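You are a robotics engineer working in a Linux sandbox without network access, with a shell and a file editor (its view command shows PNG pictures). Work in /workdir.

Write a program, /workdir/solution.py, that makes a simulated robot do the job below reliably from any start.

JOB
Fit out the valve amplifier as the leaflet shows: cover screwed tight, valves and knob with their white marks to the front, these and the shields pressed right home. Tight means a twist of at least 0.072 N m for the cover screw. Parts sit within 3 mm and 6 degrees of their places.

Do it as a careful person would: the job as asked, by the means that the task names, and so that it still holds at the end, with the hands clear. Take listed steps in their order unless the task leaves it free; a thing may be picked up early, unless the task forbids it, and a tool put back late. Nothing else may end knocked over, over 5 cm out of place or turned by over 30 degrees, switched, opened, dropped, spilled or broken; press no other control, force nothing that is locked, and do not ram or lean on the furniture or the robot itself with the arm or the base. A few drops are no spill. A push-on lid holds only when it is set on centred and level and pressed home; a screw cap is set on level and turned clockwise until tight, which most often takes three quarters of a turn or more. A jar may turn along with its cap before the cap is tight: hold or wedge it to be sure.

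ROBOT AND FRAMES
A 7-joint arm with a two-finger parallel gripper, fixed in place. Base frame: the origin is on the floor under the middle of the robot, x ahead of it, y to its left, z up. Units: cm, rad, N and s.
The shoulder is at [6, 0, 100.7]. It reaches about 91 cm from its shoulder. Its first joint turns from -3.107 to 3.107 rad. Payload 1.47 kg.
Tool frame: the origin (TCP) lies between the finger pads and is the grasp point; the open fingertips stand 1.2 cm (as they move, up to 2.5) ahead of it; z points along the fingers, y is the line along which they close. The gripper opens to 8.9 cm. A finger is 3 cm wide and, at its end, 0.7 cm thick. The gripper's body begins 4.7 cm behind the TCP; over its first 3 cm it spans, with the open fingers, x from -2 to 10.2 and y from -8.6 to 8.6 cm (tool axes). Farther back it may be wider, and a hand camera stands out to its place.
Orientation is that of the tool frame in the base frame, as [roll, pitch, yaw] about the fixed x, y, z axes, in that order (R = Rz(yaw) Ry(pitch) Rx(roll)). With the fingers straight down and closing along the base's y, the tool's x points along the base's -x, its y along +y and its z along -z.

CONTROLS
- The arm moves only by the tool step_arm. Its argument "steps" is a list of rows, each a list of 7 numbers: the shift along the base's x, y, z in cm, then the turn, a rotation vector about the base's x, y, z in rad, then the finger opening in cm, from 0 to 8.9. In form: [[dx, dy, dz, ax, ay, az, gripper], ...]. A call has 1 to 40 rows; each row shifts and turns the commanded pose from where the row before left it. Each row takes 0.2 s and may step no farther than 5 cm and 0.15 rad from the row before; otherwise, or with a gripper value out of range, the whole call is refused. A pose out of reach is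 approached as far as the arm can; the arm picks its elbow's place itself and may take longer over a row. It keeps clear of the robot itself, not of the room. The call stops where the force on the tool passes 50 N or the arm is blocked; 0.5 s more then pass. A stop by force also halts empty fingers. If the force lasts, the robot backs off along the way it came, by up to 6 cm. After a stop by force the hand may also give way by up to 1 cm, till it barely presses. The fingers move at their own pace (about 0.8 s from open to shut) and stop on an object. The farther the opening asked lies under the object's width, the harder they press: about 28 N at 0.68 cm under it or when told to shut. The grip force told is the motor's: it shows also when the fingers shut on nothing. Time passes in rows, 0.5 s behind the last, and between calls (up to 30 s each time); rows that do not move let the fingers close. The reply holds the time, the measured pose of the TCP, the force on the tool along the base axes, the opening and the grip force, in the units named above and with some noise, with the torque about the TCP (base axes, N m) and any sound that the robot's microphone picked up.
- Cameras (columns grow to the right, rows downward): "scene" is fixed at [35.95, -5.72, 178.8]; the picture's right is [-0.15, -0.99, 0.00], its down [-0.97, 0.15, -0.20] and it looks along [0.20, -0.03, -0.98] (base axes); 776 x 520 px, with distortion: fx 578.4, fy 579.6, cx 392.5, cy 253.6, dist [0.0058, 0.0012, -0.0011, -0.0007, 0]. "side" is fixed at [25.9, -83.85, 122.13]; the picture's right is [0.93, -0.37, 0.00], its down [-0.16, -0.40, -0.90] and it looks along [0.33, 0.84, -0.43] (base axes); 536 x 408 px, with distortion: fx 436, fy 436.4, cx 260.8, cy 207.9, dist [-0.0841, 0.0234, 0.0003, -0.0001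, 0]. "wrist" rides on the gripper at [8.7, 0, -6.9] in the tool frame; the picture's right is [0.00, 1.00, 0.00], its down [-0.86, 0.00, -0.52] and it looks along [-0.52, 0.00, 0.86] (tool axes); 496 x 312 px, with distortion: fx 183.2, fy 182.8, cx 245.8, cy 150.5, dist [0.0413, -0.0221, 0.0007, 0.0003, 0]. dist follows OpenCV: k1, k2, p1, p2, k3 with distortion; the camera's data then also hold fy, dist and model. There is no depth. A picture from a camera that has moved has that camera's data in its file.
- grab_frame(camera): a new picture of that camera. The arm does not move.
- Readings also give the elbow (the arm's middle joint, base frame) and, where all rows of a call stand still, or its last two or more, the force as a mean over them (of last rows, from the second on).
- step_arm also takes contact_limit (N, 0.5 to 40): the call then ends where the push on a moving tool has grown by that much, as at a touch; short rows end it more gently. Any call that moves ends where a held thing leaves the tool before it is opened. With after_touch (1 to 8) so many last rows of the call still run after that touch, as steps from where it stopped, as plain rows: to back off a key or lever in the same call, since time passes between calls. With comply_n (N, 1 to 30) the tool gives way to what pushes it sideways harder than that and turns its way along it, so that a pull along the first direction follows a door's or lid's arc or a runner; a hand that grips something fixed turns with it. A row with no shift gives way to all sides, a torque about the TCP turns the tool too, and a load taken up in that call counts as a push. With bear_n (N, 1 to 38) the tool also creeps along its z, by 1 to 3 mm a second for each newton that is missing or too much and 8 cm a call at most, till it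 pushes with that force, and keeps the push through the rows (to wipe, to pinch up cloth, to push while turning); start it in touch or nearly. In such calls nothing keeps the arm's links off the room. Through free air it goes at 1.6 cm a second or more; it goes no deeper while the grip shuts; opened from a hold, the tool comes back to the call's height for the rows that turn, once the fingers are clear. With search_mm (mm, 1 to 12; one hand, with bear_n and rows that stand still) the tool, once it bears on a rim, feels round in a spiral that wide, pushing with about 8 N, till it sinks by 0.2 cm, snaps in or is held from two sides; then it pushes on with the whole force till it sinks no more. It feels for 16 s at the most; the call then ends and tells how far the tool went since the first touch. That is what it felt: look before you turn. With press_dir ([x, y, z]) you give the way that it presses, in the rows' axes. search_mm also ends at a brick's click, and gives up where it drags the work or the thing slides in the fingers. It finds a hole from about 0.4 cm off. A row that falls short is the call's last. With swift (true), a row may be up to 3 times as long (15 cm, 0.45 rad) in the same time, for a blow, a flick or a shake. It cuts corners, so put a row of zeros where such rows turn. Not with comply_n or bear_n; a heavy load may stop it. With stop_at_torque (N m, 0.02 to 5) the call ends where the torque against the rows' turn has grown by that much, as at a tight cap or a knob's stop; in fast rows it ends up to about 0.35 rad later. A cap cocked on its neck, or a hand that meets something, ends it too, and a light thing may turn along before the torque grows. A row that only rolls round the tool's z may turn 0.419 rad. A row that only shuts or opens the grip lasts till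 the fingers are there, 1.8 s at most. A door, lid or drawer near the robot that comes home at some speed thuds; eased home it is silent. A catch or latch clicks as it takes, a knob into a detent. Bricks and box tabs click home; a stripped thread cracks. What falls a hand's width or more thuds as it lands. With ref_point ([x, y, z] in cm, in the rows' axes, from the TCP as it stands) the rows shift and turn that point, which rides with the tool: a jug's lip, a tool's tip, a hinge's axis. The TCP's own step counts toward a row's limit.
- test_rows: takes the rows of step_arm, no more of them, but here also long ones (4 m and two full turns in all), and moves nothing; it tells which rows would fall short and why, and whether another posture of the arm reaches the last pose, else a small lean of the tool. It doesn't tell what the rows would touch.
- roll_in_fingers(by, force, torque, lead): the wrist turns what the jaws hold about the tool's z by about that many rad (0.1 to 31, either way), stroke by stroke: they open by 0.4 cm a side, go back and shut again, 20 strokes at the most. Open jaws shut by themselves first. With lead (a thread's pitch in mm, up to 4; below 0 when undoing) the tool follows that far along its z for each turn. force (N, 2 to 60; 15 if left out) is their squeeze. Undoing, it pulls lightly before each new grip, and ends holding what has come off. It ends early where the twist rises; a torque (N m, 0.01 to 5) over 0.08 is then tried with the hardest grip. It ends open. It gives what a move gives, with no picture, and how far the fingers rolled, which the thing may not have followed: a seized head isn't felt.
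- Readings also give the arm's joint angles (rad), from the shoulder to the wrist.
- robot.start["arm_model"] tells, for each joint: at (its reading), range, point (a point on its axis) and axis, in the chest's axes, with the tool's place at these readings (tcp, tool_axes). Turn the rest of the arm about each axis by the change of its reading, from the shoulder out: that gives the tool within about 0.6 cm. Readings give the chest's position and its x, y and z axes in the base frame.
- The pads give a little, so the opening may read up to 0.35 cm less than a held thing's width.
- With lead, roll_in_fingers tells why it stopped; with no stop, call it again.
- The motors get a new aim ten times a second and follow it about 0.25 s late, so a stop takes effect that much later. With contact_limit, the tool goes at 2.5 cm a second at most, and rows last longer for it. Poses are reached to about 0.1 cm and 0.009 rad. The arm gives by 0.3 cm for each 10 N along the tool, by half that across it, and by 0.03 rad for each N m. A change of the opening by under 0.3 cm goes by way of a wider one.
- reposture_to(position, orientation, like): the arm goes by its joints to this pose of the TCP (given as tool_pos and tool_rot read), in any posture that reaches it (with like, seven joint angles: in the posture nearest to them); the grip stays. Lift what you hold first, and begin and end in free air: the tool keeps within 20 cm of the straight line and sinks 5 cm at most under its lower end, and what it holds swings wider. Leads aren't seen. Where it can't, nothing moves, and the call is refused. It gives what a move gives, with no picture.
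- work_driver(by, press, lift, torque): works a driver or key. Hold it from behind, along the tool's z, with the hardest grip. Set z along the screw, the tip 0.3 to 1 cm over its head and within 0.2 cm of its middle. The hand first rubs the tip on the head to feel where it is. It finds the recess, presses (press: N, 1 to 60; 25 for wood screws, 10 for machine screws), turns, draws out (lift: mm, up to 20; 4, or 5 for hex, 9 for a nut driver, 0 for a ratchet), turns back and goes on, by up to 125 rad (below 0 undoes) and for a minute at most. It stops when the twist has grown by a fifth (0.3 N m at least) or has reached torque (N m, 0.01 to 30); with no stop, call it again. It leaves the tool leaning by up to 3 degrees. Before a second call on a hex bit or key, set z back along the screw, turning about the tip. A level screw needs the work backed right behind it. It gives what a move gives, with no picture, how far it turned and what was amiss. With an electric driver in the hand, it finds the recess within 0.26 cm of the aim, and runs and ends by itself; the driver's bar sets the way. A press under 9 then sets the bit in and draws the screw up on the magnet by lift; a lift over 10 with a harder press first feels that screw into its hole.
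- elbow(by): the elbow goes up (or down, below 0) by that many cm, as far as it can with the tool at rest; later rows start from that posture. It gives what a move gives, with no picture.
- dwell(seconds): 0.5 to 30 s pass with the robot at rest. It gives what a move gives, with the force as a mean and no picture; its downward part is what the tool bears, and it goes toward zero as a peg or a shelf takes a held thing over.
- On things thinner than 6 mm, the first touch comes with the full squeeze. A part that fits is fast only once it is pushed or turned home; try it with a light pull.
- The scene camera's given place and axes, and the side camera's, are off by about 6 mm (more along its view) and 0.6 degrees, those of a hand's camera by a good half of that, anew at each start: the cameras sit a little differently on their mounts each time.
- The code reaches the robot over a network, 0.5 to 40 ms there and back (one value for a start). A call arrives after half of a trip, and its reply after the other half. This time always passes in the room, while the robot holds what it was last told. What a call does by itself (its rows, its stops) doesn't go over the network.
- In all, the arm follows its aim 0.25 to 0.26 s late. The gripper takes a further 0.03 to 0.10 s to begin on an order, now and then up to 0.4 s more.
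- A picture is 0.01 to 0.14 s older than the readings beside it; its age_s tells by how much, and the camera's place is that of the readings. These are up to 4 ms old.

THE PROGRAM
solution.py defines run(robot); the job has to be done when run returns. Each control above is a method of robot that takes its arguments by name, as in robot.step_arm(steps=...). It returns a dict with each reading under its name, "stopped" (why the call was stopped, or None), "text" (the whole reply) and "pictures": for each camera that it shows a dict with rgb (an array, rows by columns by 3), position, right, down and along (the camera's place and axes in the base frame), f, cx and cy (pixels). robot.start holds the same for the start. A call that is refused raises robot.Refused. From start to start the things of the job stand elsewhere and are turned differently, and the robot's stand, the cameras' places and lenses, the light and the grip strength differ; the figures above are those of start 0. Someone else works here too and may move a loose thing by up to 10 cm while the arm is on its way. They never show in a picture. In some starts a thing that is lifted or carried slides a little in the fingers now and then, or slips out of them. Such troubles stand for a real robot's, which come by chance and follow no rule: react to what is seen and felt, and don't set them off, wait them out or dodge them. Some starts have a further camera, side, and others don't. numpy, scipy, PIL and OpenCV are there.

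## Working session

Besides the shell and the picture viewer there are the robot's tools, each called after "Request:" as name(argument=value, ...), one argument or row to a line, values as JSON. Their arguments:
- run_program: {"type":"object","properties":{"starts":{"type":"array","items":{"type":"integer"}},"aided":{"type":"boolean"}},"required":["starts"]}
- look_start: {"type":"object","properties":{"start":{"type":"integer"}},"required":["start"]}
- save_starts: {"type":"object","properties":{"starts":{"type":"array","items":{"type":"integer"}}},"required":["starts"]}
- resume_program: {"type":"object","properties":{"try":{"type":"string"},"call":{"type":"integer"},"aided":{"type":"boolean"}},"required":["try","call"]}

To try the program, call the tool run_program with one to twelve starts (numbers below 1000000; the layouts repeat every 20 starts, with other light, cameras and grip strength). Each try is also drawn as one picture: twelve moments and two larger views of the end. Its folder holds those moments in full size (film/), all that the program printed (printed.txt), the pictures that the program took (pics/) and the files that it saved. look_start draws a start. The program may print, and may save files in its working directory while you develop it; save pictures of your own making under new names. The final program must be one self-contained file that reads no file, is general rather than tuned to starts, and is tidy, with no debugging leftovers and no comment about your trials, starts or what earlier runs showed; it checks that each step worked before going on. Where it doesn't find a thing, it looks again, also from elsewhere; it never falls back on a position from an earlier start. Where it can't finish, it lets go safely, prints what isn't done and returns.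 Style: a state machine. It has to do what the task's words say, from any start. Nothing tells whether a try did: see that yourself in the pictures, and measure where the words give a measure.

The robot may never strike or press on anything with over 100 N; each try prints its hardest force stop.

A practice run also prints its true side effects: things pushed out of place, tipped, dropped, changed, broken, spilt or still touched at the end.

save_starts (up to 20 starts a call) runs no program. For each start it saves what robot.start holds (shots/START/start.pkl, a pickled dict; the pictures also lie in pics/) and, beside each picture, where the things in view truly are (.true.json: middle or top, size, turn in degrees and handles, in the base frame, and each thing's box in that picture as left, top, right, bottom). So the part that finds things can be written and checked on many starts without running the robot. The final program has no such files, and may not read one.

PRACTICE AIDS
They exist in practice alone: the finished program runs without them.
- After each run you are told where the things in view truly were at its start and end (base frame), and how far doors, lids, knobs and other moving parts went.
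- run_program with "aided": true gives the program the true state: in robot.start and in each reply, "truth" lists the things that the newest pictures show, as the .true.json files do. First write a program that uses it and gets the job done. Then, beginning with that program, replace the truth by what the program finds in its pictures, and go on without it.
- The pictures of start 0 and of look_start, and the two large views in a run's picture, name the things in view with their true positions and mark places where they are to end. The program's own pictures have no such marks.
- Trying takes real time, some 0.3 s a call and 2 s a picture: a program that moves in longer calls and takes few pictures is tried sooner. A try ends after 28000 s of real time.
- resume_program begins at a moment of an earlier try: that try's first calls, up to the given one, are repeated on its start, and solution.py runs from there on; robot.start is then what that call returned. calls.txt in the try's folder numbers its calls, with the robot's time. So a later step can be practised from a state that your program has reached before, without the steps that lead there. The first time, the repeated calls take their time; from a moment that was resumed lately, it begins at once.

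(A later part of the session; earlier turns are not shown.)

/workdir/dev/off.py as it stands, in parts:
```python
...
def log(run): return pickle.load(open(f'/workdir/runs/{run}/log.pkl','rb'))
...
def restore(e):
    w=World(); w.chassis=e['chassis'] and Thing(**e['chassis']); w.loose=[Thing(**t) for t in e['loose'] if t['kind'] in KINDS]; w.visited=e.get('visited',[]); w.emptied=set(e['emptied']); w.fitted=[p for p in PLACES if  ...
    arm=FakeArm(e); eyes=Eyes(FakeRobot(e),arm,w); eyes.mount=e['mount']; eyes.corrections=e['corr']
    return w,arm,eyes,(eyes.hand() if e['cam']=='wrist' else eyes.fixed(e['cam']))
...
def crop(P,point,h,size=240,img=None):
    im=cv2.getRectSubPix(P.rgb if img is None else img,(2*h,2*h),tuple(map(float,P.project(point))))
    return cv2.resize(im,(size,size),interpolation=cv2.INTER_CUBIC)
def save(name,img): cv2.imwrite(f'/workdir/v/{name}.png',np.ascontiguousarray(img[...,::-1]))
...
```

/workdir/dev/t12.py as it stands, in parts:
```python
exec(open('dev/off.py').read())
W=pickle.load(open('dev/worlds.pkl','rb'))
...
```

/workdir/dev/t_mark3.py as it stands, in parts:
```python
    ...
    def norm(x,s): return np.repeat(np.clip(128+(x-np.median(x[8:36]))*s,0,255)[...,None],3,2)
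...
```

Request:
run_program(
  starts=[170,171,172,173,174,175,176,177,178,179],
  aided=true,
)

```text
start 170: the program ran to its end; ended at 283 s after 171 calls; force stops 0; side effects: none; picture: runs/042_start170/film.png
truly, at the start (base frame, cm): amplifier chassis middle [63.8, -8.0, 78.5], turned -90.0 degrees; transformer cover middle [64.4, -31.6, 75.6], turned 88.0 degrees; volume knob middle [71.4, -32.1, 73.9], turned -8.0 degrees; rectifier valve middle [73.9, 13.9, 79.5], turned -166.0 degrees; driver valve middle [65.3, 25.0, 78.6], turned 134.0 degrees; driver valve middle [66.4, 16.8, 78.6], turned -151.0 degrees; power valve middle [72.7, 22.1, 80.4], turned 119.0 degrees; power valve middle [80.2, 19.2, 80.4], turned 174.0 degrees; valve shield middle [54.9, -30.7, 77.1], turned 170.0 degrees; valve shield middle [55.6, -38.3, 77.1], turned -141.0 degrees
truly, at the end (base frame, cm): amplifier chassis middle [63.8, -8.0, 78.5], turned -90.0 degrees; transformer cover middle [57.2, -41.7, 75.8], turned 65.0 degrees; cover screw middle [63.7, -30.6, 73.3], turned -171.0 degrees; cover screw middle [68.7, -32.5, 73.3], turned 141.0 degrees; volume knob middle [58.4, -32.1, 74.3], turned -129.0 degrees; rectifier valve middle [73.9, 13.9, 79.5], turned -166.0 degrees; driver valve middle [65.3, 25.0, 78.6], turned 134.0 degrees; driver valve middle [66.4, 16.8, 78.6], turned -151.0 degrees; power valve middle [72.7, 22.1, 80.4], turned 119.0 degrees; power valve middle [80.2, 19.2, 80.4], turned 174.0 degrees; valve shield middle [59.5, -26.2, 77.1], turned -168.0 degrees; valve shield middle [52.6, -39.0, 77.1], turned 165.0 degrees; cover screw block middle [64.0, -42.6, 74.2], turned -95.0 degrees; electric cross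 screwdriver middle [87.0, -29.8, 88.9], turned -93.0 degrees; way bar (green end pushed in: it drives in; red: o middle [86.5, -29.8, 83.8], slid to 0.5 (shut -0.5, open 0.5); electric cross screwdriver shaft middle [87.1, -29.8, 78.5], turned to -0.0 degrees (shut 0.0, open 360.0)
truly, parts that move: way bar (green end pushed in: it drives in; red: o slides from -5 (shut) to 5 (open) mm: 5 at the start, 5 to 5 on the way, 5 at the end; electric cross screwdriver shaft turns from 0 (shut) to 360 (open) degrees: -0 at the start, -0 to -0 on the way, -0 at the end
cover 5 [ 64.13 -33.57  72.92] ([57.2, -41.7, 75.8], 65.0, 90)
screw 9 [ 69.97 -26.85  72.92] ([68.7, -32.5, 73.3], 141.0, 81)
screw 7 [ 63.59 -25.46  72.92] ([63.7, -30.6, 73.3], -171.0, 81)
knob 10 [ 63.85 -23.16  72.92] ([58.4, -32.1, 74.3], -129.0, 86)
shield 12 [ 57.9  -14.7   72.92] ([59.5, -26.2, 77.1], -168.0, 180)
shield trouble the hand has no room at the shield

start 171: the program ran to its end; ended at 311 s after 197 calls; force stops 0; side effects: none; picture: runs/042_start171/film.png
truly, at the start (base frame, cm): amplifier chassis middle [60.4, 1.2, 78.5], turned 90.0 degrees; transformer cover middle [58.5, -21.6, 75.6], turned -95.0 degrees; volume knob middle [67.0, -18.3, 73.9], turned 5.0 degrees; rectifier valve middle [75.2, 22.9, 79.5], turned -137.0 degrees; driver valve middle [62.3, 28.3, 78.6], turned 163.0 degrees; driver valve middle [67.3, 21.7, 78.6], turned -122.0 degrees; power valve middle [70.2, 29.5, 80.4], turned 148.0 degrees; power valve middle [78.1, 30.6, 80.4], turned -157.0 degrees; valve shield middle [49.0, -19.3, 77.1], turned 163.0 degrees; valve shield middle [48.8, -28.3, 77.1], turned 168.0 degrees; woofer screw middle [57.3, 43.1, 75.6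], turned 180.0 degrees; valve rack middle [70.7, 25.9, 74.3], turned -82.0 degrees; electric cross screwdriver middle [67.7, 48.5, 88.9], turned -90.0 degrees; cross screwdriver middle [50.0, 46.0, 74.5], turned -90.0 degrees; woofer screw middle [57.3, 46.7, 75.6], turned 180.0 degrees; way bar (green end pushed in: it drives in; red: o middle [67.2, 48.5, 83.8], slid to 0.5 (shut -0.5, open 0.5)
truly, at the end (base frame, cm): amplifier chassis middle [60.4, 1.2, 78.5], turned 90.0 degrees; transformer cover middle [58.1, -22.2, 75.6], turned -83.0 degrees; cover screw middle [63.6, -18.4, 73.3], turned -170.0 degrees; cover screw middle [66.6, -15.2, 73.3], turned 135.0 degrees; volume knob middle [69.5, -17.1, 74.4], turned -59.0 degrees; rectifier valve middle [75.2, 22.9, 79.5], turned -137.0 degrees; driver valve middle [62.3, 28.3, 78.6], turned 163.0 degrees; driver valve middle [67.3, 21.7, 78.6], turned -122.0 degrees; power valve middle [70.2, 29.5, 80.4], turned 148.0 degrees; power valve middle [78.1, 30.6, 80.4], turned -157.0 degrees; valve shield middle [62.1, -7.4, 80.9], turned -167.0 degrees; valve shield middle [50.0, -27.0, 77.1], turned 160.0 degrees; electric cross screwdriver middle [81.9, -18.0, 88.9], turned -82.0 degrees; way bar (green end pushed in: it drives in; red: o middle [81.4, -18.1, 83.8], slid to 0.5 (shut -0.5, open 0.5); electric cross screwdriver shaft middle [81.9, -18.0, 78.5], turned to -0.0 degrees (shut 0.0, open 360.0); blue screwdriver block middle [82.0, -18.0, 76.5], turned -82.0 degrees
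truly, parts that move: way bar (green end pushed in: it drives in; red: o slides from -5 (shut) to 5 (open) mm: 5 at the start, 5 to 5 on the way, 5 at the end; electric cross screwdriver shaft turns from 0 (shut) to 360 (open) degrees: -0 at the start, -0 to -0 on the way, -0 at the end
cover 5 [ 58.53 -18.41  73.02] ([58.1, -22.2, 75.6], -83.0, 0)
screw 11 [65.42 -9.08 73.02] ([66.6, -15.2, 73.3], 135.0, 81)
screw 11 [58.08 -7.96 73.02] ([62.0, -13.6, 79.8], 173.0, 0)
knob 2 [ 67.83 -19.09  73.02] ([69.5, -17.1, 74.4], -59.0, 90)
shield 3 [ 54.28 -22.89  73.02] ([50.0, -27.0, 77.1], 160.0, 0)
shield 12 [ 60.14 -13.65  73.02] ([62.1, -7.4, 80.9], -167.0, 90)

start 172: the program ran to its end; ended at 277 s after 178 calls; force stops 0; side effects: none; picture: runs/042_start172/film.png
truly, at the start (base frame, cm): amplifier chassis middle [58.8, -8.0, 78.5], turned -90.0 degrees; transformer cover middle [59.8, -30.9, 75.6], turned -84.0 degrees; volume knob middle [69.8, -28.4, 73.9], turned -50.0 degrees; rectifier valve middle [61.0, 13.0, 79.5], turned -150.0 degrees; driver valve middle [49.6, 21.1, 78.6], turned 150.0 degrees; driver valve middle [53.0, 13.6, 78.6], turned -135.0 degrees; power valve middle [57.6, 20.5, 80.4], turned 135.0 degrees; power valve middle [65.5, 19.8, 80.4], turned -170.0 degrees; valve shield middle [50.4, -27.2, 77.1], turned 166.0 degrees; valve shield middle [51.4, -34.4, 77.1], turned 162.0 degrees; electric cross screwdriver middle [67.7, 38.5, 88.9], turned -90.0 degrees; cross screwdriver middle [50.0, 36.0, 74.5], turned -90.0 degrees; way bar (green end pushed in: it drives in; red: o middle [67.2, 38.5, 83.8], slid to 0.5 (shut -0.5, open 0.5); woofer screw middle [57.3, 36.7, 75.6], turned -180.0 degrees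; woofer screw middle [57.3, 33.1, 75.6], turned 180.0 degrees; woofer screw middle [57.3, 40.3, 75.6], turned 180.0 degrees
truly, at the end (base frame, cm): amplifier chassis middle [58.8, -8.0, 78.5], turned -90.0 degrees; transformer cover middle [59.8, -34.8, 76.7], turned -84.0 degrees; cover screw middle [60.4, -40.5, 75.6], turned 160.0 degrees; cover screw middle [61.3, -24.9, 73.3], turned -164.0 degrees; volume knob middle [80.7, -21.8, 73.9], turned -80.0 degrees; rectifier valve middle [61.0, 13.0, 79.5], turned -150.0 degrees; driver valve middle [49.6, 21.1, 78.6], turned 150.0 degrees; driver valve middle [53.0, 13.6, 78.6], turned -135.0 degrees; power valve middle [57.6, 20.5, 80.4], turned 135.0 degrees; power valve middle [65.5, 19.8, 80.4], turned -170.0 degrees; valve shield middle [52.3, -19.0, 82.9], turned -159.0 degrees; valve shield middle [51.7, -38.8, 75.1], turned -175.0 degrees; cover screw block middle [59.8, -42.1, 74.2], turned -110.0 degrees; way bar (green end pushed in: it drives in; red: o middle [77.7, -37.8, 83.8], slid to 0.5 (shut -0.5, open 0.5); electric cross screwdriver middle [78.1, -37.8, 88.9], turned -92.0 degrees; electric cross screwdriver shaft middle [78.2, -37.8, 78.5], turned to -0.0 degrees (shut 0.0, open 360.0)
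truly, parts that move: way bar (green end pushed in: it drives in; red: o slides from -5 (shut) to 5 (open) mm: 5 at the start, 5 to 5 on the way, 5 at the end; electric cross screwdriver shaft turns from 0 (shut) to 360 (open) degrees: -0 at the start, -0 to -0 on the way, -0 at the end
cover 8 [ 58.76 -25.7   73.01] ([59.7, -34.9, 76.7], -84.0, 14)
screw 9 [ 58.86 -27.04  73.01] ([61.3, -24.9, 73.3], -164.0, 81)
screw trouble the hand has no room at the screw
knob 6 [ 67.2  -26.28  73.01] ([80.7, -21.8, 73.9], -80.0, 180)
shield 9 [ 52.72 -14.72  73.01] ([52.3, -19.0, 82.9], -159.0, 0)
shield 12 [ 51.89 -29.46  73.01] ([51.7, -38.8, 75.1], -175.0, 90)

start 173: the program ran to its end; ended at 321 s after 181 calls; force stops 0; side effects: triode shield on the floor; picture: runs/042_start173/film.png
truly, at the start (base frame, cm): amplifier chassis middle [32.4, -29.6, 78.5], turned -135.0 degrees; transformer cover middle [14.2, -51.5, 75.6], turned -132.0 degrees; cover screw middle [19.4, -57.1, 75.6], turned 143.0 degrees; cover screw middle [17.2, -60.0, 75.6], turned 143.0 degrees; volume knob middle [25.9, -50.6, 73.9], turned -27.0 degrees; rectifier valve middle [49.7, -18.7, 79.5], turned 170.0 degrees; driver valve middle [46.2, -5.2, 78.6], turned 110.0 degrees; driver valve middle [44.0, -13.1, 78.6], turned -175.0 degrees; power valve middle [51.9, -10.8, 80.4], turned 95.0 degrees; power valve middle [57.6, -16.4, 80.4], turned 150.0 degrees; valve shield middle [12.8, -36.6, 77.1], turned 139.0 degrees; valve shield middle [6.8, -44.3, 77.1], turned 123.0 degrees; electric cross screwdriver middle [27.0, -64.2, 88.9], turned -130.0 degrees; way bar (green end pushed in: it drives in; red: o middle [26.6, -63.9, 83.8], slid to 0.5 (shut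 -0.5, open 0.5); cover screw block middle [18.3, -58.5, 74.2], turned -127.0 degrees; electric cross screwdriver shaft middle [27.1, -64.3, 78.5], turned to -0.0 degrees (shut 0.0, open 360.0)
truly, at the end (base frame, cm): amplifier chassis middle [32.4, -29.6, 78.5], turned -135.0 degrees; transformer cover middle [5.2, -44.0, 75.6], turned -116.0 degrees; cover screw middle [18.8, -45.6, 73.3], turned -165.0 degrees; cover screw middle [17.9, -58.6, 76.4], turned 144.0 degrees; volume knob middle [25.7, -48.9, 73.9], turned -1.0 degrees; rectifier valve middle [49.7, -18.7, 79.5], turned 170.0 degrees; driver valve middle [46.2, -5.2, 78.6], turned 110.0 degrees; driver valve middle [44.0, -13.1, 78.6], turned -175.0 degrees; power valve middle [51.9, -10.8, 80.4], turned 95.0 degrees; power valve middle [57.6, -16.4, 80.4], turned 150.0 degrees; valve shield middle [14.3, -39.4, 75.1], turned 137.0 degrees; valve shield middle [3.5, -34.0, 2.1], turned -22.0 degrees; cover screw block middle [18.3, -58.5, 74.2], turned -127.0 degrees; electric cross screwdriver middle [27.0, -64.2, 88.9], turned -130.0 degrees; way bar (green end pushed in: it drives in; red: o middle [26.6, -63.9, 83.8], slid to 0.5 (shut -0.5, open 0.5); electric cross screwdriver shaft middle [27.1, -64.3, 78.5], turned to -0.0 degrees (shut 0.0, open 360.0)
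truly, parts that move: way bar (green end pushed in: it drives in; red: o slides from -5 (shut) to 5 (open) mm: 5 at the start, 5 to 5 on the way, 5 at the end; electric cross screwdriver shaft turns from 0 (shut) to 360 (open) degrees: -0 at the start, -0 to -0 on the way, -0 at the end
cover 4 [ 16.3  -51.09  73.13] ([5.2, -44.0, 75.6], -116.0, 180)
screw 2 [ 19.89 -51.92  73.13] ([17.9, -58.6, 76.4], 144.0, 0)
screw 8 [ 18.43 -39.97  73.13] ([18.8, -45.6, 73.3], -165.0, 81)
knob 6 [ 24.6  -48.24  73.13] ([25.7, -48.9, 73.9], -1.0, 180)
shield 5 [ 15.21 -35.63  73.13] ([14.3, -39.4, 75.1], 137.0, 90)
shield trouble no shield is found

start 174: the program ran to its end; ended at 322 s after 205 calls; force stops 0; side effects: none; picture: runs/042_start174/film.png
truly, at the start (base frame, cm): amplifier chassis middle [53.8, -8.0, 78.5], turned -90.0 degrees; transformer cover middle [55.4, -37.5, 75.6], turned -77.0 degrees; cover screw middle [63.7, -37.9, 75.6], turned -177.0 degrees; cover screw middle [63.9, -41.5, 75.6], turned -177.0 degrees; volume knob middle [55.0, -27.9, 73.9], turned 160.0 degrees; rectifier valve middle [67.0, 13.3, 79.5], turned -151.0 degrees; driver valve middle [55.8, 21.8, 78.6], turned 149.0 degrees; driver valve middle [59.0, 14.2, 78.6], turned -136.0 degrees; power valve middle [63.8, 20.9, 80.4], turned 134.0 degrees; power valve middle [71.7, 20.1, 80.4], turned -171.0 degrees; valve shield middle [47.3, -27.4, 77.1], turned 180.0 degrees; valve shield middle [47.6, -40.1, 77.1], turned 172.0 degrees; electric cross screwdriver middle [62.7, 38.5, 88.9], turned -90.0 degrees; woofer screw middle [52.3, 33.1, 75.6], turned 180.0 degrees; way bar (green end pushed in: it drives in; red: o middle [62.2, 38.5, 83.8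], slid to 0.5 (shut -0.5, open 0.5); cross screwdriver middle [45.0, 36.0, 74.5], turned -90.0 degrees
truly, at the end (base frame, cm): amplifier chassis middle [53.8, -8.0, 78.5], turned -90.0 degrees; transformer cover middle [58.9, -31.7, 75.8], turned -70.0 degrees; cover screw middle [66.5, -21.9, 73.3], turned -115.0 degrees; volume knob middle [54.8, -32.4, 74.3], turned -74.0 degrees; rectifier valve middle [67.0, 13.3, 79.5], turned -151.0 degrees; driver valve middle [55.8, 21.8, 78.6], turned 149.0 degrees; driver valve middle [59.0, 14.2, 78.6], turned -136.0 degrees; power valve middle [63.8, 20.9, 80.4], turned 134.0 degrees; power valve middle [71.7, 20.1, 80.4], turned -171.0 degrees; valve shield middle [55.9, -7.8, 80.9], turned 1.0 degrees; valve shield middle [47.4, -37.3, 77.1], turned -179.0 degrees; cross screwdriver middle [69.5, -16.3, 74.5], turned -104.0 degrees; electric cross screwdriver middle [75.0, -34.8, 88.9], turned -76.0 degrees; valve rack middle [63.4, 17.4, 74.3], turned -96.0 degrees; way bar (green end pushed in: it drives in; red: o middle [74.6, -34.9, 83.8], slid to 0.5 (shut -0.5, open 0.5); blue screwdriver block middle [75.1, -34.8, 76.5], turned -76.0 degrees
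truly, parts that move: way bar (green end pushed in: it drives in; red: o slides from -5 (shut) to 5 (open) mm: 5 at the start, 5 to 5 on the way, 5 at the end; electric cross screwdriver shaft turns from 0 (shut) to 360 (open) degrees: -0 at the start, -0 to -0 on the way, -0 at the end
cover 9 [ 58.33 -25.33  73.05] ([58.6, -31.2, 75.8], -73.0, 90)
screw 13 [ 61.66 -15.56  73.05] ([66.5, -21.9, 73.3], -115.0, 81)
screw 11 [ 53.64 -23.14  73.05] ([57.3, -28.8, 79.6], -178.0, 0)
knob 5 [ 53.19 -26.41  73.05] ([54.8, -32.4, 74.3], -74.0, 86)
shield 4 [ 47.86 -37.03  73.05] ([47.4, -37.3, 77.1], -179.0, 0)
shield 12 [48.65 -7.81 73.05] ([55.9, -7.8, 80.9], 1.0, 90)

start 175: the program ran to its end; ended at 315 s after 190 calls; force stops 0; side effects: triode shield on the floor; triode knob on the floor; picture: runs/042_start175/film.png
truly, at the start (base frame, cm): amplifier chassis middle [48.8, -3.0, 78.5], turned -90.0 degrees; transformer cover middle [48.0, -28.6, 75.6], turned -84.0 degrees; cover screw middle [56.7, -34.4, 75.6], turned 161.0 degrees; cover screw middle [55.6, -37.8, 75.6], turned 161.0 degrees; volume knob middle [69.5, -12.2, 73.9], turned -41.0 degrees; rectifier valve middle [55.6, 19.6, 79.5], turned -145.0 degrees; driver valve middle [43.5, 26.7, 78.6], turned 155.0 degrees; driver valve middle [47.6, 19.6, 78.6], turned -130.0 degrees; power valve middle [51.5, 26.8, 80.4], turned 140.0 degrees; power valve middle [59.5, 26.8, 80.4], turned -165.0 degrees; valve shield middle [39.0, -21.7, 77.1], turned 178.0 degrees; valve shield middle [39.3, -31.0, 77.1], turned 157.0 degrees; electric cross screwdriver middle [68.3, -32.4, 88.9], turned -105.0 degrees; way bar (green end pushed in: it drives in; red: o middle [67.8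, -32.3, 83.8], slid to 0.5 (shut -0.5, open 0.5)
truly, at the end (base frame, cm): amplifier chassis middle [48.8, -3.0, 78.5], turned -90.0 degrees; transformer cover middle [47.4, -34.4, 75.8], turned 85.0 degrees; cover screw middle [55.4, -35.2, 75.7], turned -52.0 degrees; cover screw middle [50.4, -21.8, 74.0], turned -167.0 degrees; volume knob middle [16.5, -20.8, 0.9], turned -65.0 degrees; rectifier valve middle [55.6, 19.6, 79.5], turned -145.0 degrees; driver valve middle [43.5, 26.7, 78.6], turned 155.0 degrees; driver valve middle [47.6, 19.6, 78.6], turned -130.0 degrees; power valve middle [51.5, 26.8, 80.4], turned 140.0 degrees; power valve middle [59.5, 26.8, 80.4], turned -165.0 degrees; valve shield middle [12.9, 30.1, 4.1], turned -107.0 degrees; valve shield middle [42.9, -9.4, 81.6], turned -174.0 degrees; electric cross screwdriver middle [68.3, -32.4, 88.9], turned -105.0 degrees; cover screw block middle [56.1, -36.1, 74.2], turned -110.0 degrees; way bar (green end pushed in: it drives in; red: o middle [67.8, -32.3, 83.8], slid to 0.5 (shut -0.5, open 0.5); cross screwdriver middle [70.1, 2.4, 74.5], turned -75.0 degrees
truly, parts that move: way bar (green end pushed in: it drives in; red: o slides from -5 (shut) to 5 (open) mm: 5 at the start, 5 to 5 on the way, 5 at the end; electric cross screwdriver shaft turns from 0 (shut) to 360 (open) degrees: -0 at the start, -0 to -0 on the way, -0 at the end
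cover 6 [ 49.27 -24.01  73.  ] ([47.4, -34.4, 75.8], 85.0, 90)
screw 3 [ 54.71 -28.82  73.  ] ([55.5, -35.2, 75.7], -51.0, 81)
screw 13 [ 47.78 -17.01  73.  ] ([50.4, -21.8, 74.0], -167.0, 0)
knob 14 [53.29 -5.96 73.  ] ([16.5, -20.8, 0.9], -65.0, 0)
shield 15 [42.59 -9.73 73.  ] ([43.1, -15.0, 82.9], 172.0, 0)
shield 11 [42.97 -9.74 73.  ] ([42.9, -9.4, 81.6], -174.0, 90)

start 176: the program ran to its end; ended at 379 s after 181 calls; force stops 0; side effects: triode shield on the floor; triode shield on the floor; picture: runs/042_start176/film.png
truly, at the start (base frame, cm): amplifier chassis middle [58.8, 2.0, 78.5], turned -90.0 degrees; transformer cover middle [61.3, -26.9, 75.6], turned -96.0 degrees; cover screw middle [68.6, -28.2, 75.6], turned -168.0 degrees; cover screw middle [69.3, -31.7, 75.6], turned -168.0 degrees; volume knob middle [71.6, -17.3, 73.9], turned 164.0 degrees; rectifier valve middle [65.0, 24.3, 79.5], turned -142.0 degrees; driver valve middle [52.6, 30.8, 78.6], turned 158.0 degrees; driver valve middle [57.0, 23.8, 78.6], turned -127.0 degrees; power valve middle [60.6, 31.2, 80.4], turned 143.0 degrees; power valve middle [68.6, 31.7, 80.4], turned -162.0 degrees; valve shield middle [49.9, -20.4, 77.1], turned -157.0 degrees; valve shield middle [53.9, -28.3, 77.1], turned -167.0 degrees; electric cross screwdriver middle [80.0, -18.8, 88.9], turned -102.0 degrees; way bar (green end pushed in: it drives in; red: o middle [79.5, -18.7, 83.8], slid to 0.5 (shut -0.5, open 0.5); valve rack middle [60.8, 27.6, 74.3], turned -87.0 degrees
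truly, at the end (base frame, cm): amplifier chassis middle [58.8, 2.0, 78.5], turned -90.0 degrees; transformer cover middle [54.4, -20.6, 75.8], turned -84.0 degrees; cover screw middle [61.8, -14.4, 73.3], turned 179.0 degrees; cover screw middle [58.1, -12.5, 79.8], turned 157.0 degrees; volume knob middle [51.3, -8.5, 79.7], turned -148.0 degrees; rectifier valve middle [65.0, 24.3, 79.5], turned -142.0 degrees; driver valve middle [52.6, 30.8, 78.6], turned 158.0 degrees; driver valve middle [57.0, 23.8, 78.6], turned -127.0 degrees; power valve middle [60.6, 31.2, 80.4], turned 143.0 degrees; power valve middle [68.6, 31.7, 80.4], turned -162.0 degrees; valve shield middle [32.2, -17.7, 2.1], turned -81.0 degrees; valve shield middle [16.7, -39.7, 2.1], turned 70.0 degrees; cover screw block middle [68.8, -30.0, 74.2], turned -78.0 degrees; electric cross screwdriver middle [80.0, -18.8, 88.9], turned -102.0 degrees; way bar (green end pushed in: it drives in; red: o middle [79.5, -18.7, 83.8], slid to 0.5 (shut -0.5, open 0.5); electric cross screwdriver shaft middle [80.0, -18.9, 78.5], turned to -0.0 degrees (shut 0.0, open 360.0)
truly, parts that move: way bar (green end pushed in: it drives in; red: o slides from -5 (shut) to 5 (open) mm: 5 at the start, 5 to 5 on the way, 5 at the end; electric cross screwdriver shaft turns from 0 (shut) to 360 (open) degrees: -0 at the start, -0 to -0 on the way, -0 at the end
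cover 5 [ 62.25 -21.32  73.09] ([54.4, -20.6, 75.8], -84.0, 90)
screw 11 [ 58.64 -10.97  73.09] ([61.8, -14.4, 73.3], 179.0, 81)
screw 17 [60.54 -7.52 73.09] ([58.1, -12.5, 79.8], 157.0, 0)
knob 14 [55.71 -5.22 73.09] ([51.3, -8.5, 79.7], -148.0, 0)
shield trouble no shield is found
shield trouble no shield is found

start 177: the program ran to its end; ended at 214 s after 140 calls; force stops 0; side effects: none; picture: runs/042_start177/film.png
truly, at the start (base frame, cm): amplifier chassis middle [63.8, -3.0, 78.5], turned -90.0 degrees; transformer cover middle [65.0, -25.6, 75.6], turned -110.0 degrees; cover screw middle [70.7, -34.9, 75.6], turned -176.0 degrees; cover screw middle [71.0, -38.5, 75.6], turned -176.0 degrees; volume knob middle [73.0, -24.2, 73.9], turned -21.0 degrees; rectifier valve middle [69.2, 17.8, 79.5], turned -145.0 degrees; driver valve middle [57.2, 25.1, 78.6], turned 155.0 degrees; driver valve middle [61.2, 17.8, 78.6], turned -130.0 degrees; power valve middle [65.2, 25.0, 80.4], turned 140.0 degrees; power valve middle [73.2, 25.0, 80.4], turned -165.0 degrees; valve shield middle [56.0, -22.3, 77.1], turned 159.0 degrees; valve shield middle [60.9, -37.6, 77.1], turned 155.0 degrees
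truly, at the end (base frame, cm): amplifier chassis middle [63.8, -3.0, 78.5], turned -90.0 degrees; transformer cover middle [72.0, -29.7, 78.0], turned -21.0 degrees; cover screw middle [70.8, -35.4, 75.6], turned -177.0 degrees; cover screw middle [69.9, -39.2, 75.7], turned 143.0 degrees; volume knob middle [73.0, -24.2, 73.9], turned -21.0 degrees; rectifier valve middle [69.2, 17.8, 79.5], turned -145.0 degrees; driver valve middle [57.2, 25.1, 78.6], turned 155.0 degrees; driver valve middle [61.2, 17.8, 78.6], turned -130.0 degrees; power valve middle [65.2, 25.0, 80.4], turned 140.0 degrees; power valve middle [73.2, 25.0, 80.4], turned -165.0 degrees; valve shield middle [57.6, -21.9, 77.1], turned 164.0 degrees; valve shield middle [64.0, -24.4, 75.1], turned 164.0 degrees; way bar (green end pushed in: it drives in; red: o middle [83.4, -22.7, 83.8], slid to 0.5 (shut -0.5, open 0.5); electric cross screwdriver middle [83.8, -23.0, 88.9], turned -123.0 degrees; cover screw block middle [70.9, -37.1, 74.2], turned -87.0 degrees; electric cross screwdriver shaft middle [83.9, -23.0, 78.5], turned to -0.0 degrees (shut 0.0, open 360.0)
truly, parts that move: way bar (green end pushed in: it drives in; red: o slides from -5 (shut) to 5 (open) mm: 5 at the start, 5 to 5 on the way, 5 at the end; electric cross screwdriver shaft turns from 0 (shut) to 360 (open) degrees: -0 at the start, -0 to -0 on the way, -0 at the end
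cover 3 [ 65.35 -24.58  72.93] ([72.0, -29.7, 78.0], -21.0, 90)
screw 2 [ 71.55 -33.12  72.93] ([69.9, -39.2, 75.7], 143.0, 81)
screw trouble the hand has no room at the screw
knob trouble the hand has no room at the knob
shield 10 [ 57.54 -10.06  72.93] ([57.6, -21.9, 77.1], 164.0, 180)
shield 7 [ 62.88 -23.63  72.93] ([64.0, -24.4, 75.1], 164.0, 90)

start 178: the program ran to its end; ended at 328 s after 206 calls; force stops 0; side effects: none; picture: runs/042_start178/film.png
truly, at the start (base frame, cm): amplifier chassis middle [58.8, 2.0, 78.5], turned -90.0 degrees; transformer cover middle [59.3, -22.6, 75.6], turned -84.0 degrees; cover screw middle [69.0, -29.0, 75.6], turned 163.0 degrees; cover screw middle [68.0, -32.5, 75.6], turned 163.0 degrees; volume knob middle [73.2, -14.8, 73.9], turned 55.0 degrees; rectifier valve middle [63.6, 23.0, 79.5], turned -139.0 degrees; driver valve middle [50.9, 28.9, 78.6], turned 161.0 degrees; driver valve middle [55.6, 22.2, 78.6], turned -124.0 degrees; power valve middle [58.9, 29.7, 80.4], turned 146.0 degrees; power valve middle [66.9, 30.5, 80.4], turned -159.0 degrees; valve shield middle [49.8, -20.0, 77.1], turned 168.0 degrees; valve shield middle [59.6, -32.5, 77.1], turned -164.0 degrees
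truly, at the end (base frame, cm): amplifier chassis middle [58.8, 2.0, 78.5], turned -90.0 degrees; transformer cover middle [60.3, -24.8, 75.6], turned -112.0 degrees; cover screw middle [64.6, -29.3, 73.3], turned -45.0 degrees; cover screw middle [54.9, -15.1, 74.0], turned 160.0 degrees; volume knob middle [63.8, -5.1, 79.7], turned 76.0 degrees; rectifier valve middle [63.6, 23.0, 79.5], turned -139.0 degrees; driver valve middle [50.9, 28.9, 78.6], turned 161.0 degrees; driver valve middle [55.6, 22.2, 78.6], turned -124.0 degrees; power valve middle [58.9, 29.7, 80.4], turned 146.0 degrees; power valve middle [66.9, 30.5, 80.4], turned -159.0 degrees; valve shield middle [52.8, -4.8, 83.0], turned -159.0 degrees; valve shield middle [66.5, -32.4, 77.4], turned -88.0 degrees; cover screw block middle [68.4, -30.7, 74.2], turned -106.0 degrees; way bar (green end pushed in: it drives in; red: o middle [76.2, -24.1, 83.8], slid to 0.5 (shut -0.5, open 0.5); electric cross screwdriver middle [76.7, -24.1, 88.9], turned -91.0 degrees; electric cross screwdriver shaft middle [76.7, -24.1, 78.5], turned to -0.0 degrees (shut 0.0, open 360.0)
truly, parts that move: way bar (green end pushed in: it drives in; red: o slides from -5 (shut) to 5 (open) mm: 5 at the start, 5 to 5 on the way, 5 at the end; electric cross screwdriver shaft turns from 0 (shut) to 360 (open) degrees: -0 at the start, -0 to -0 on the way, -0 at the end
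cover 3 [ 58.66 -21.42  73.01] ([60.3, -24.8, 75.6], -112.0, 0)
screw 2 [ 69.04 -24.56  73.01] ([64.6, -29.3, 73.3], -45.0, 81)
screw 16 [ 52.78 -11.23  73.01] ([54.9, -15.1, 74.0], 160.0, 0)
knob 16 [61.59 -3.53 73.01] ([63.8, -5.1, 79.7], 76.0, 0)
shield 11 [52.61 -7.62 73.01] ([52.8, -4.8, 83.0], -159.0, 0)
shield 3 [ 59.96 -26.71  73.01] ([66.5, -32.4, 77.4], -88.0, 90)

start 179: the program ran to its end; ended at 243 s after 143 calls; force stops 0; side effects: triode shield on the floor; picture: runs/042_start179/film.png
truly, at the start (base frame, cm): amplifier chassis middle [48.8, 2.0, 78.5], turned -90.0 degrees; transformer cover middle [50.3, -21.5, 75.6], turned -99.0 degrees; cover screw middle [57.7, -27.5, 75.6], turned -180.0 degrees; cover screw middle [57.7, -31.1, 75.6], turned -180.0 degrees; volume knob middle [57.6, -19.9, 73.9], turned -49.0 degrees; rectifier valve middle [55.1, 23.9, 79.5], turned -142.0 degrees; driver valve middle [42.8, 30.5, 78.6], turned 158.0 degrees; driver valve middle [47.2, 23.5, 78.6], turned -127.0 degrees; power valve middle [50.8, 30.9, 80.4], turned 143.0 degrees; power valve middle [58.8, 31.2, 80.4], turned -162.0 degrees; valve shield middle [40.9, -20.1, 77.1], turned 160.0 degrees; valve shield middle [42.7, -31.2, 77.1], turned 63.0 degrees; electric cross screwdriver middle [68.6, -21.5, 88.9], turned -53.0 degrees; way bar (green end pushed in: it drives in; red: o middle [68.2, -21.8, 83.8], slid to 0.5 (shut -0.5, open 0.5); cover screw block middle [57.7, -29.3, 74.2], turned -90.0 degrees; electric cross screwdriver shaft middle [68.6, -21.5, 78.5], turned to -0.0 degrees (shut 0.0, open 360.0)
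truly, at the end (base frame, cm): amplifier chassis middle [48.8, 2.0, 78.5], turned -90.0 degrees; transformer cover middle [39.1, -29.7, 75.6], turned 31.0 degrees; cover screw middle [45.7, -15.0, 74.0], turned 156.0 degrees; cover screw middle [55.3, -26.9, 74.0], turned 178.0 degrees; volume knob middle [47.2, -10.5, 80.1], turned -93.0 degrees; rectifier valve middle [55.1, 23.9, 79.5], turned -142.0 degrees; driver valve middle [42.8, 30.5, 78.6], turned 158.0 degrees; driver valve middle [47.2, 23.5, 78.6], turned -127.0 degrees; power valve middle [50.8, 30.9, 80.4], turned 143.0 degrees; power valve middle [58.8, 31.2, 80.4], turned -162.0 degrees; valve shield middle [12.1, -27.8, 2.1], turned 95.0 degrees; valve shield middle [42.8, -33.4, 77.1], turned 102.0 degrees; cover screw block middle [57.7, -29.3, 74.2], turned -90.0 degrees; electric cross screwdriver middle [68.6, -21.5, 88.9], turned -53.0 degrees; way bar (green end pushed in: it drives in; red: o middle [68.2, -21.8, 83.8], slid to 0.5 (shut -0.5, open 0.5); electric cross screwdriver shaft middle [68.6, -21.5, 78.5], turned to -0.0 degrees (shut 0.0, open 360.0)
truly, parts that move: way bar (green end pushed in: it drives in; red: o slides from -5 (shut) to 5 (open) mm: 5 at the start, 5 to 5 on the way, 5 at the end; electric cross screwdriver shaft turns from 0 (shut) to 360 (open) degrees: -0 at the start, -0 to -0 on the way, -0 at the end
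cover 6 [ 47.29 -15.8   72.99] ([39.1, -29.7, 75.6], 31.0, 180)
screw 13 [ 42.94 -11.46  72.99] ([45.7, -15.0, 74.0], 156.0, 0)
screw 4 [ 51.39 -21.56  72.99] ([55.3, -26.9, 74.0], 178.0, 0)
knob 14 [ 43.19 -12.58  72.99] ([47.2, -10.5, 80.1], -93.0, 88)
shield trouble the hand has no room at the shield
shield trouble the hand has no room at the shield
```

```bash
cd /workdir && cat > dev/t13.py <<'EOF'
exec(open('dev/off.py').read())
cases=[]
for d in sorted(glob.glob('runs/042_*')):
    L=log(d[5:])['log']
    for c in sorted({e['case'] for e in L if 'case' in e}):
        E=[e for e in L if e.get('case')==c and 'kind' in e]
        if E: cases.append(dict(run=d[-3:],case=c,kind=E[0]['kind'],true=E[0]['fallen'],lost=E[0]['lost'],far=[e for e in E if e['state']=='far'],near=[e for e in E if e['state']=='near']))
pickle.dump(cases,open('dev/cases.pkl','wb')); print(len(cases),[(len(c['far']),len(c['near'])) for c in cases if len(c['far'])+len(c['near'])<6])
for name,kinds,R in (('a',('screw',),2.2),('b',('knob',),3),('c',('shield',),6),('d',('cover',),7.5)):
    ims=[]
    for c in cases:
        if c['kind'] in kinds and len(c['near'])==3:
            row=[]
            for e in c['near']:
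                w,arm,eyes,P=restore(e); p=np.array(c['true']['centre']); h=round(R*183/np.linalg.norm(P.place-p))
                im=crop(P,p,h,130); row.append(im)
            im=np.hstack(row); im=np.clip(im*(90/np.median(im))**0.7,0,255).astype(np.uint8)
            cv2.putText(im,f"{c['run']}.{c['case']} t{c['true']['tilt']}",(2,12),0,0.4,(0,255,0)); ims.append(im)
    ims+= [ims[0]*0]*(-len(ims)%3); save(name,np.vstack([np.hstack(ims[i:i+3]) for i in range(0,len(ims),3)]))
EOF
python3 dev/t13.py
```

```text
51 [(2, 3), (2, 3), (3, 0), (2, 3), (2, 2), (2, 3), (2, 3)]
```

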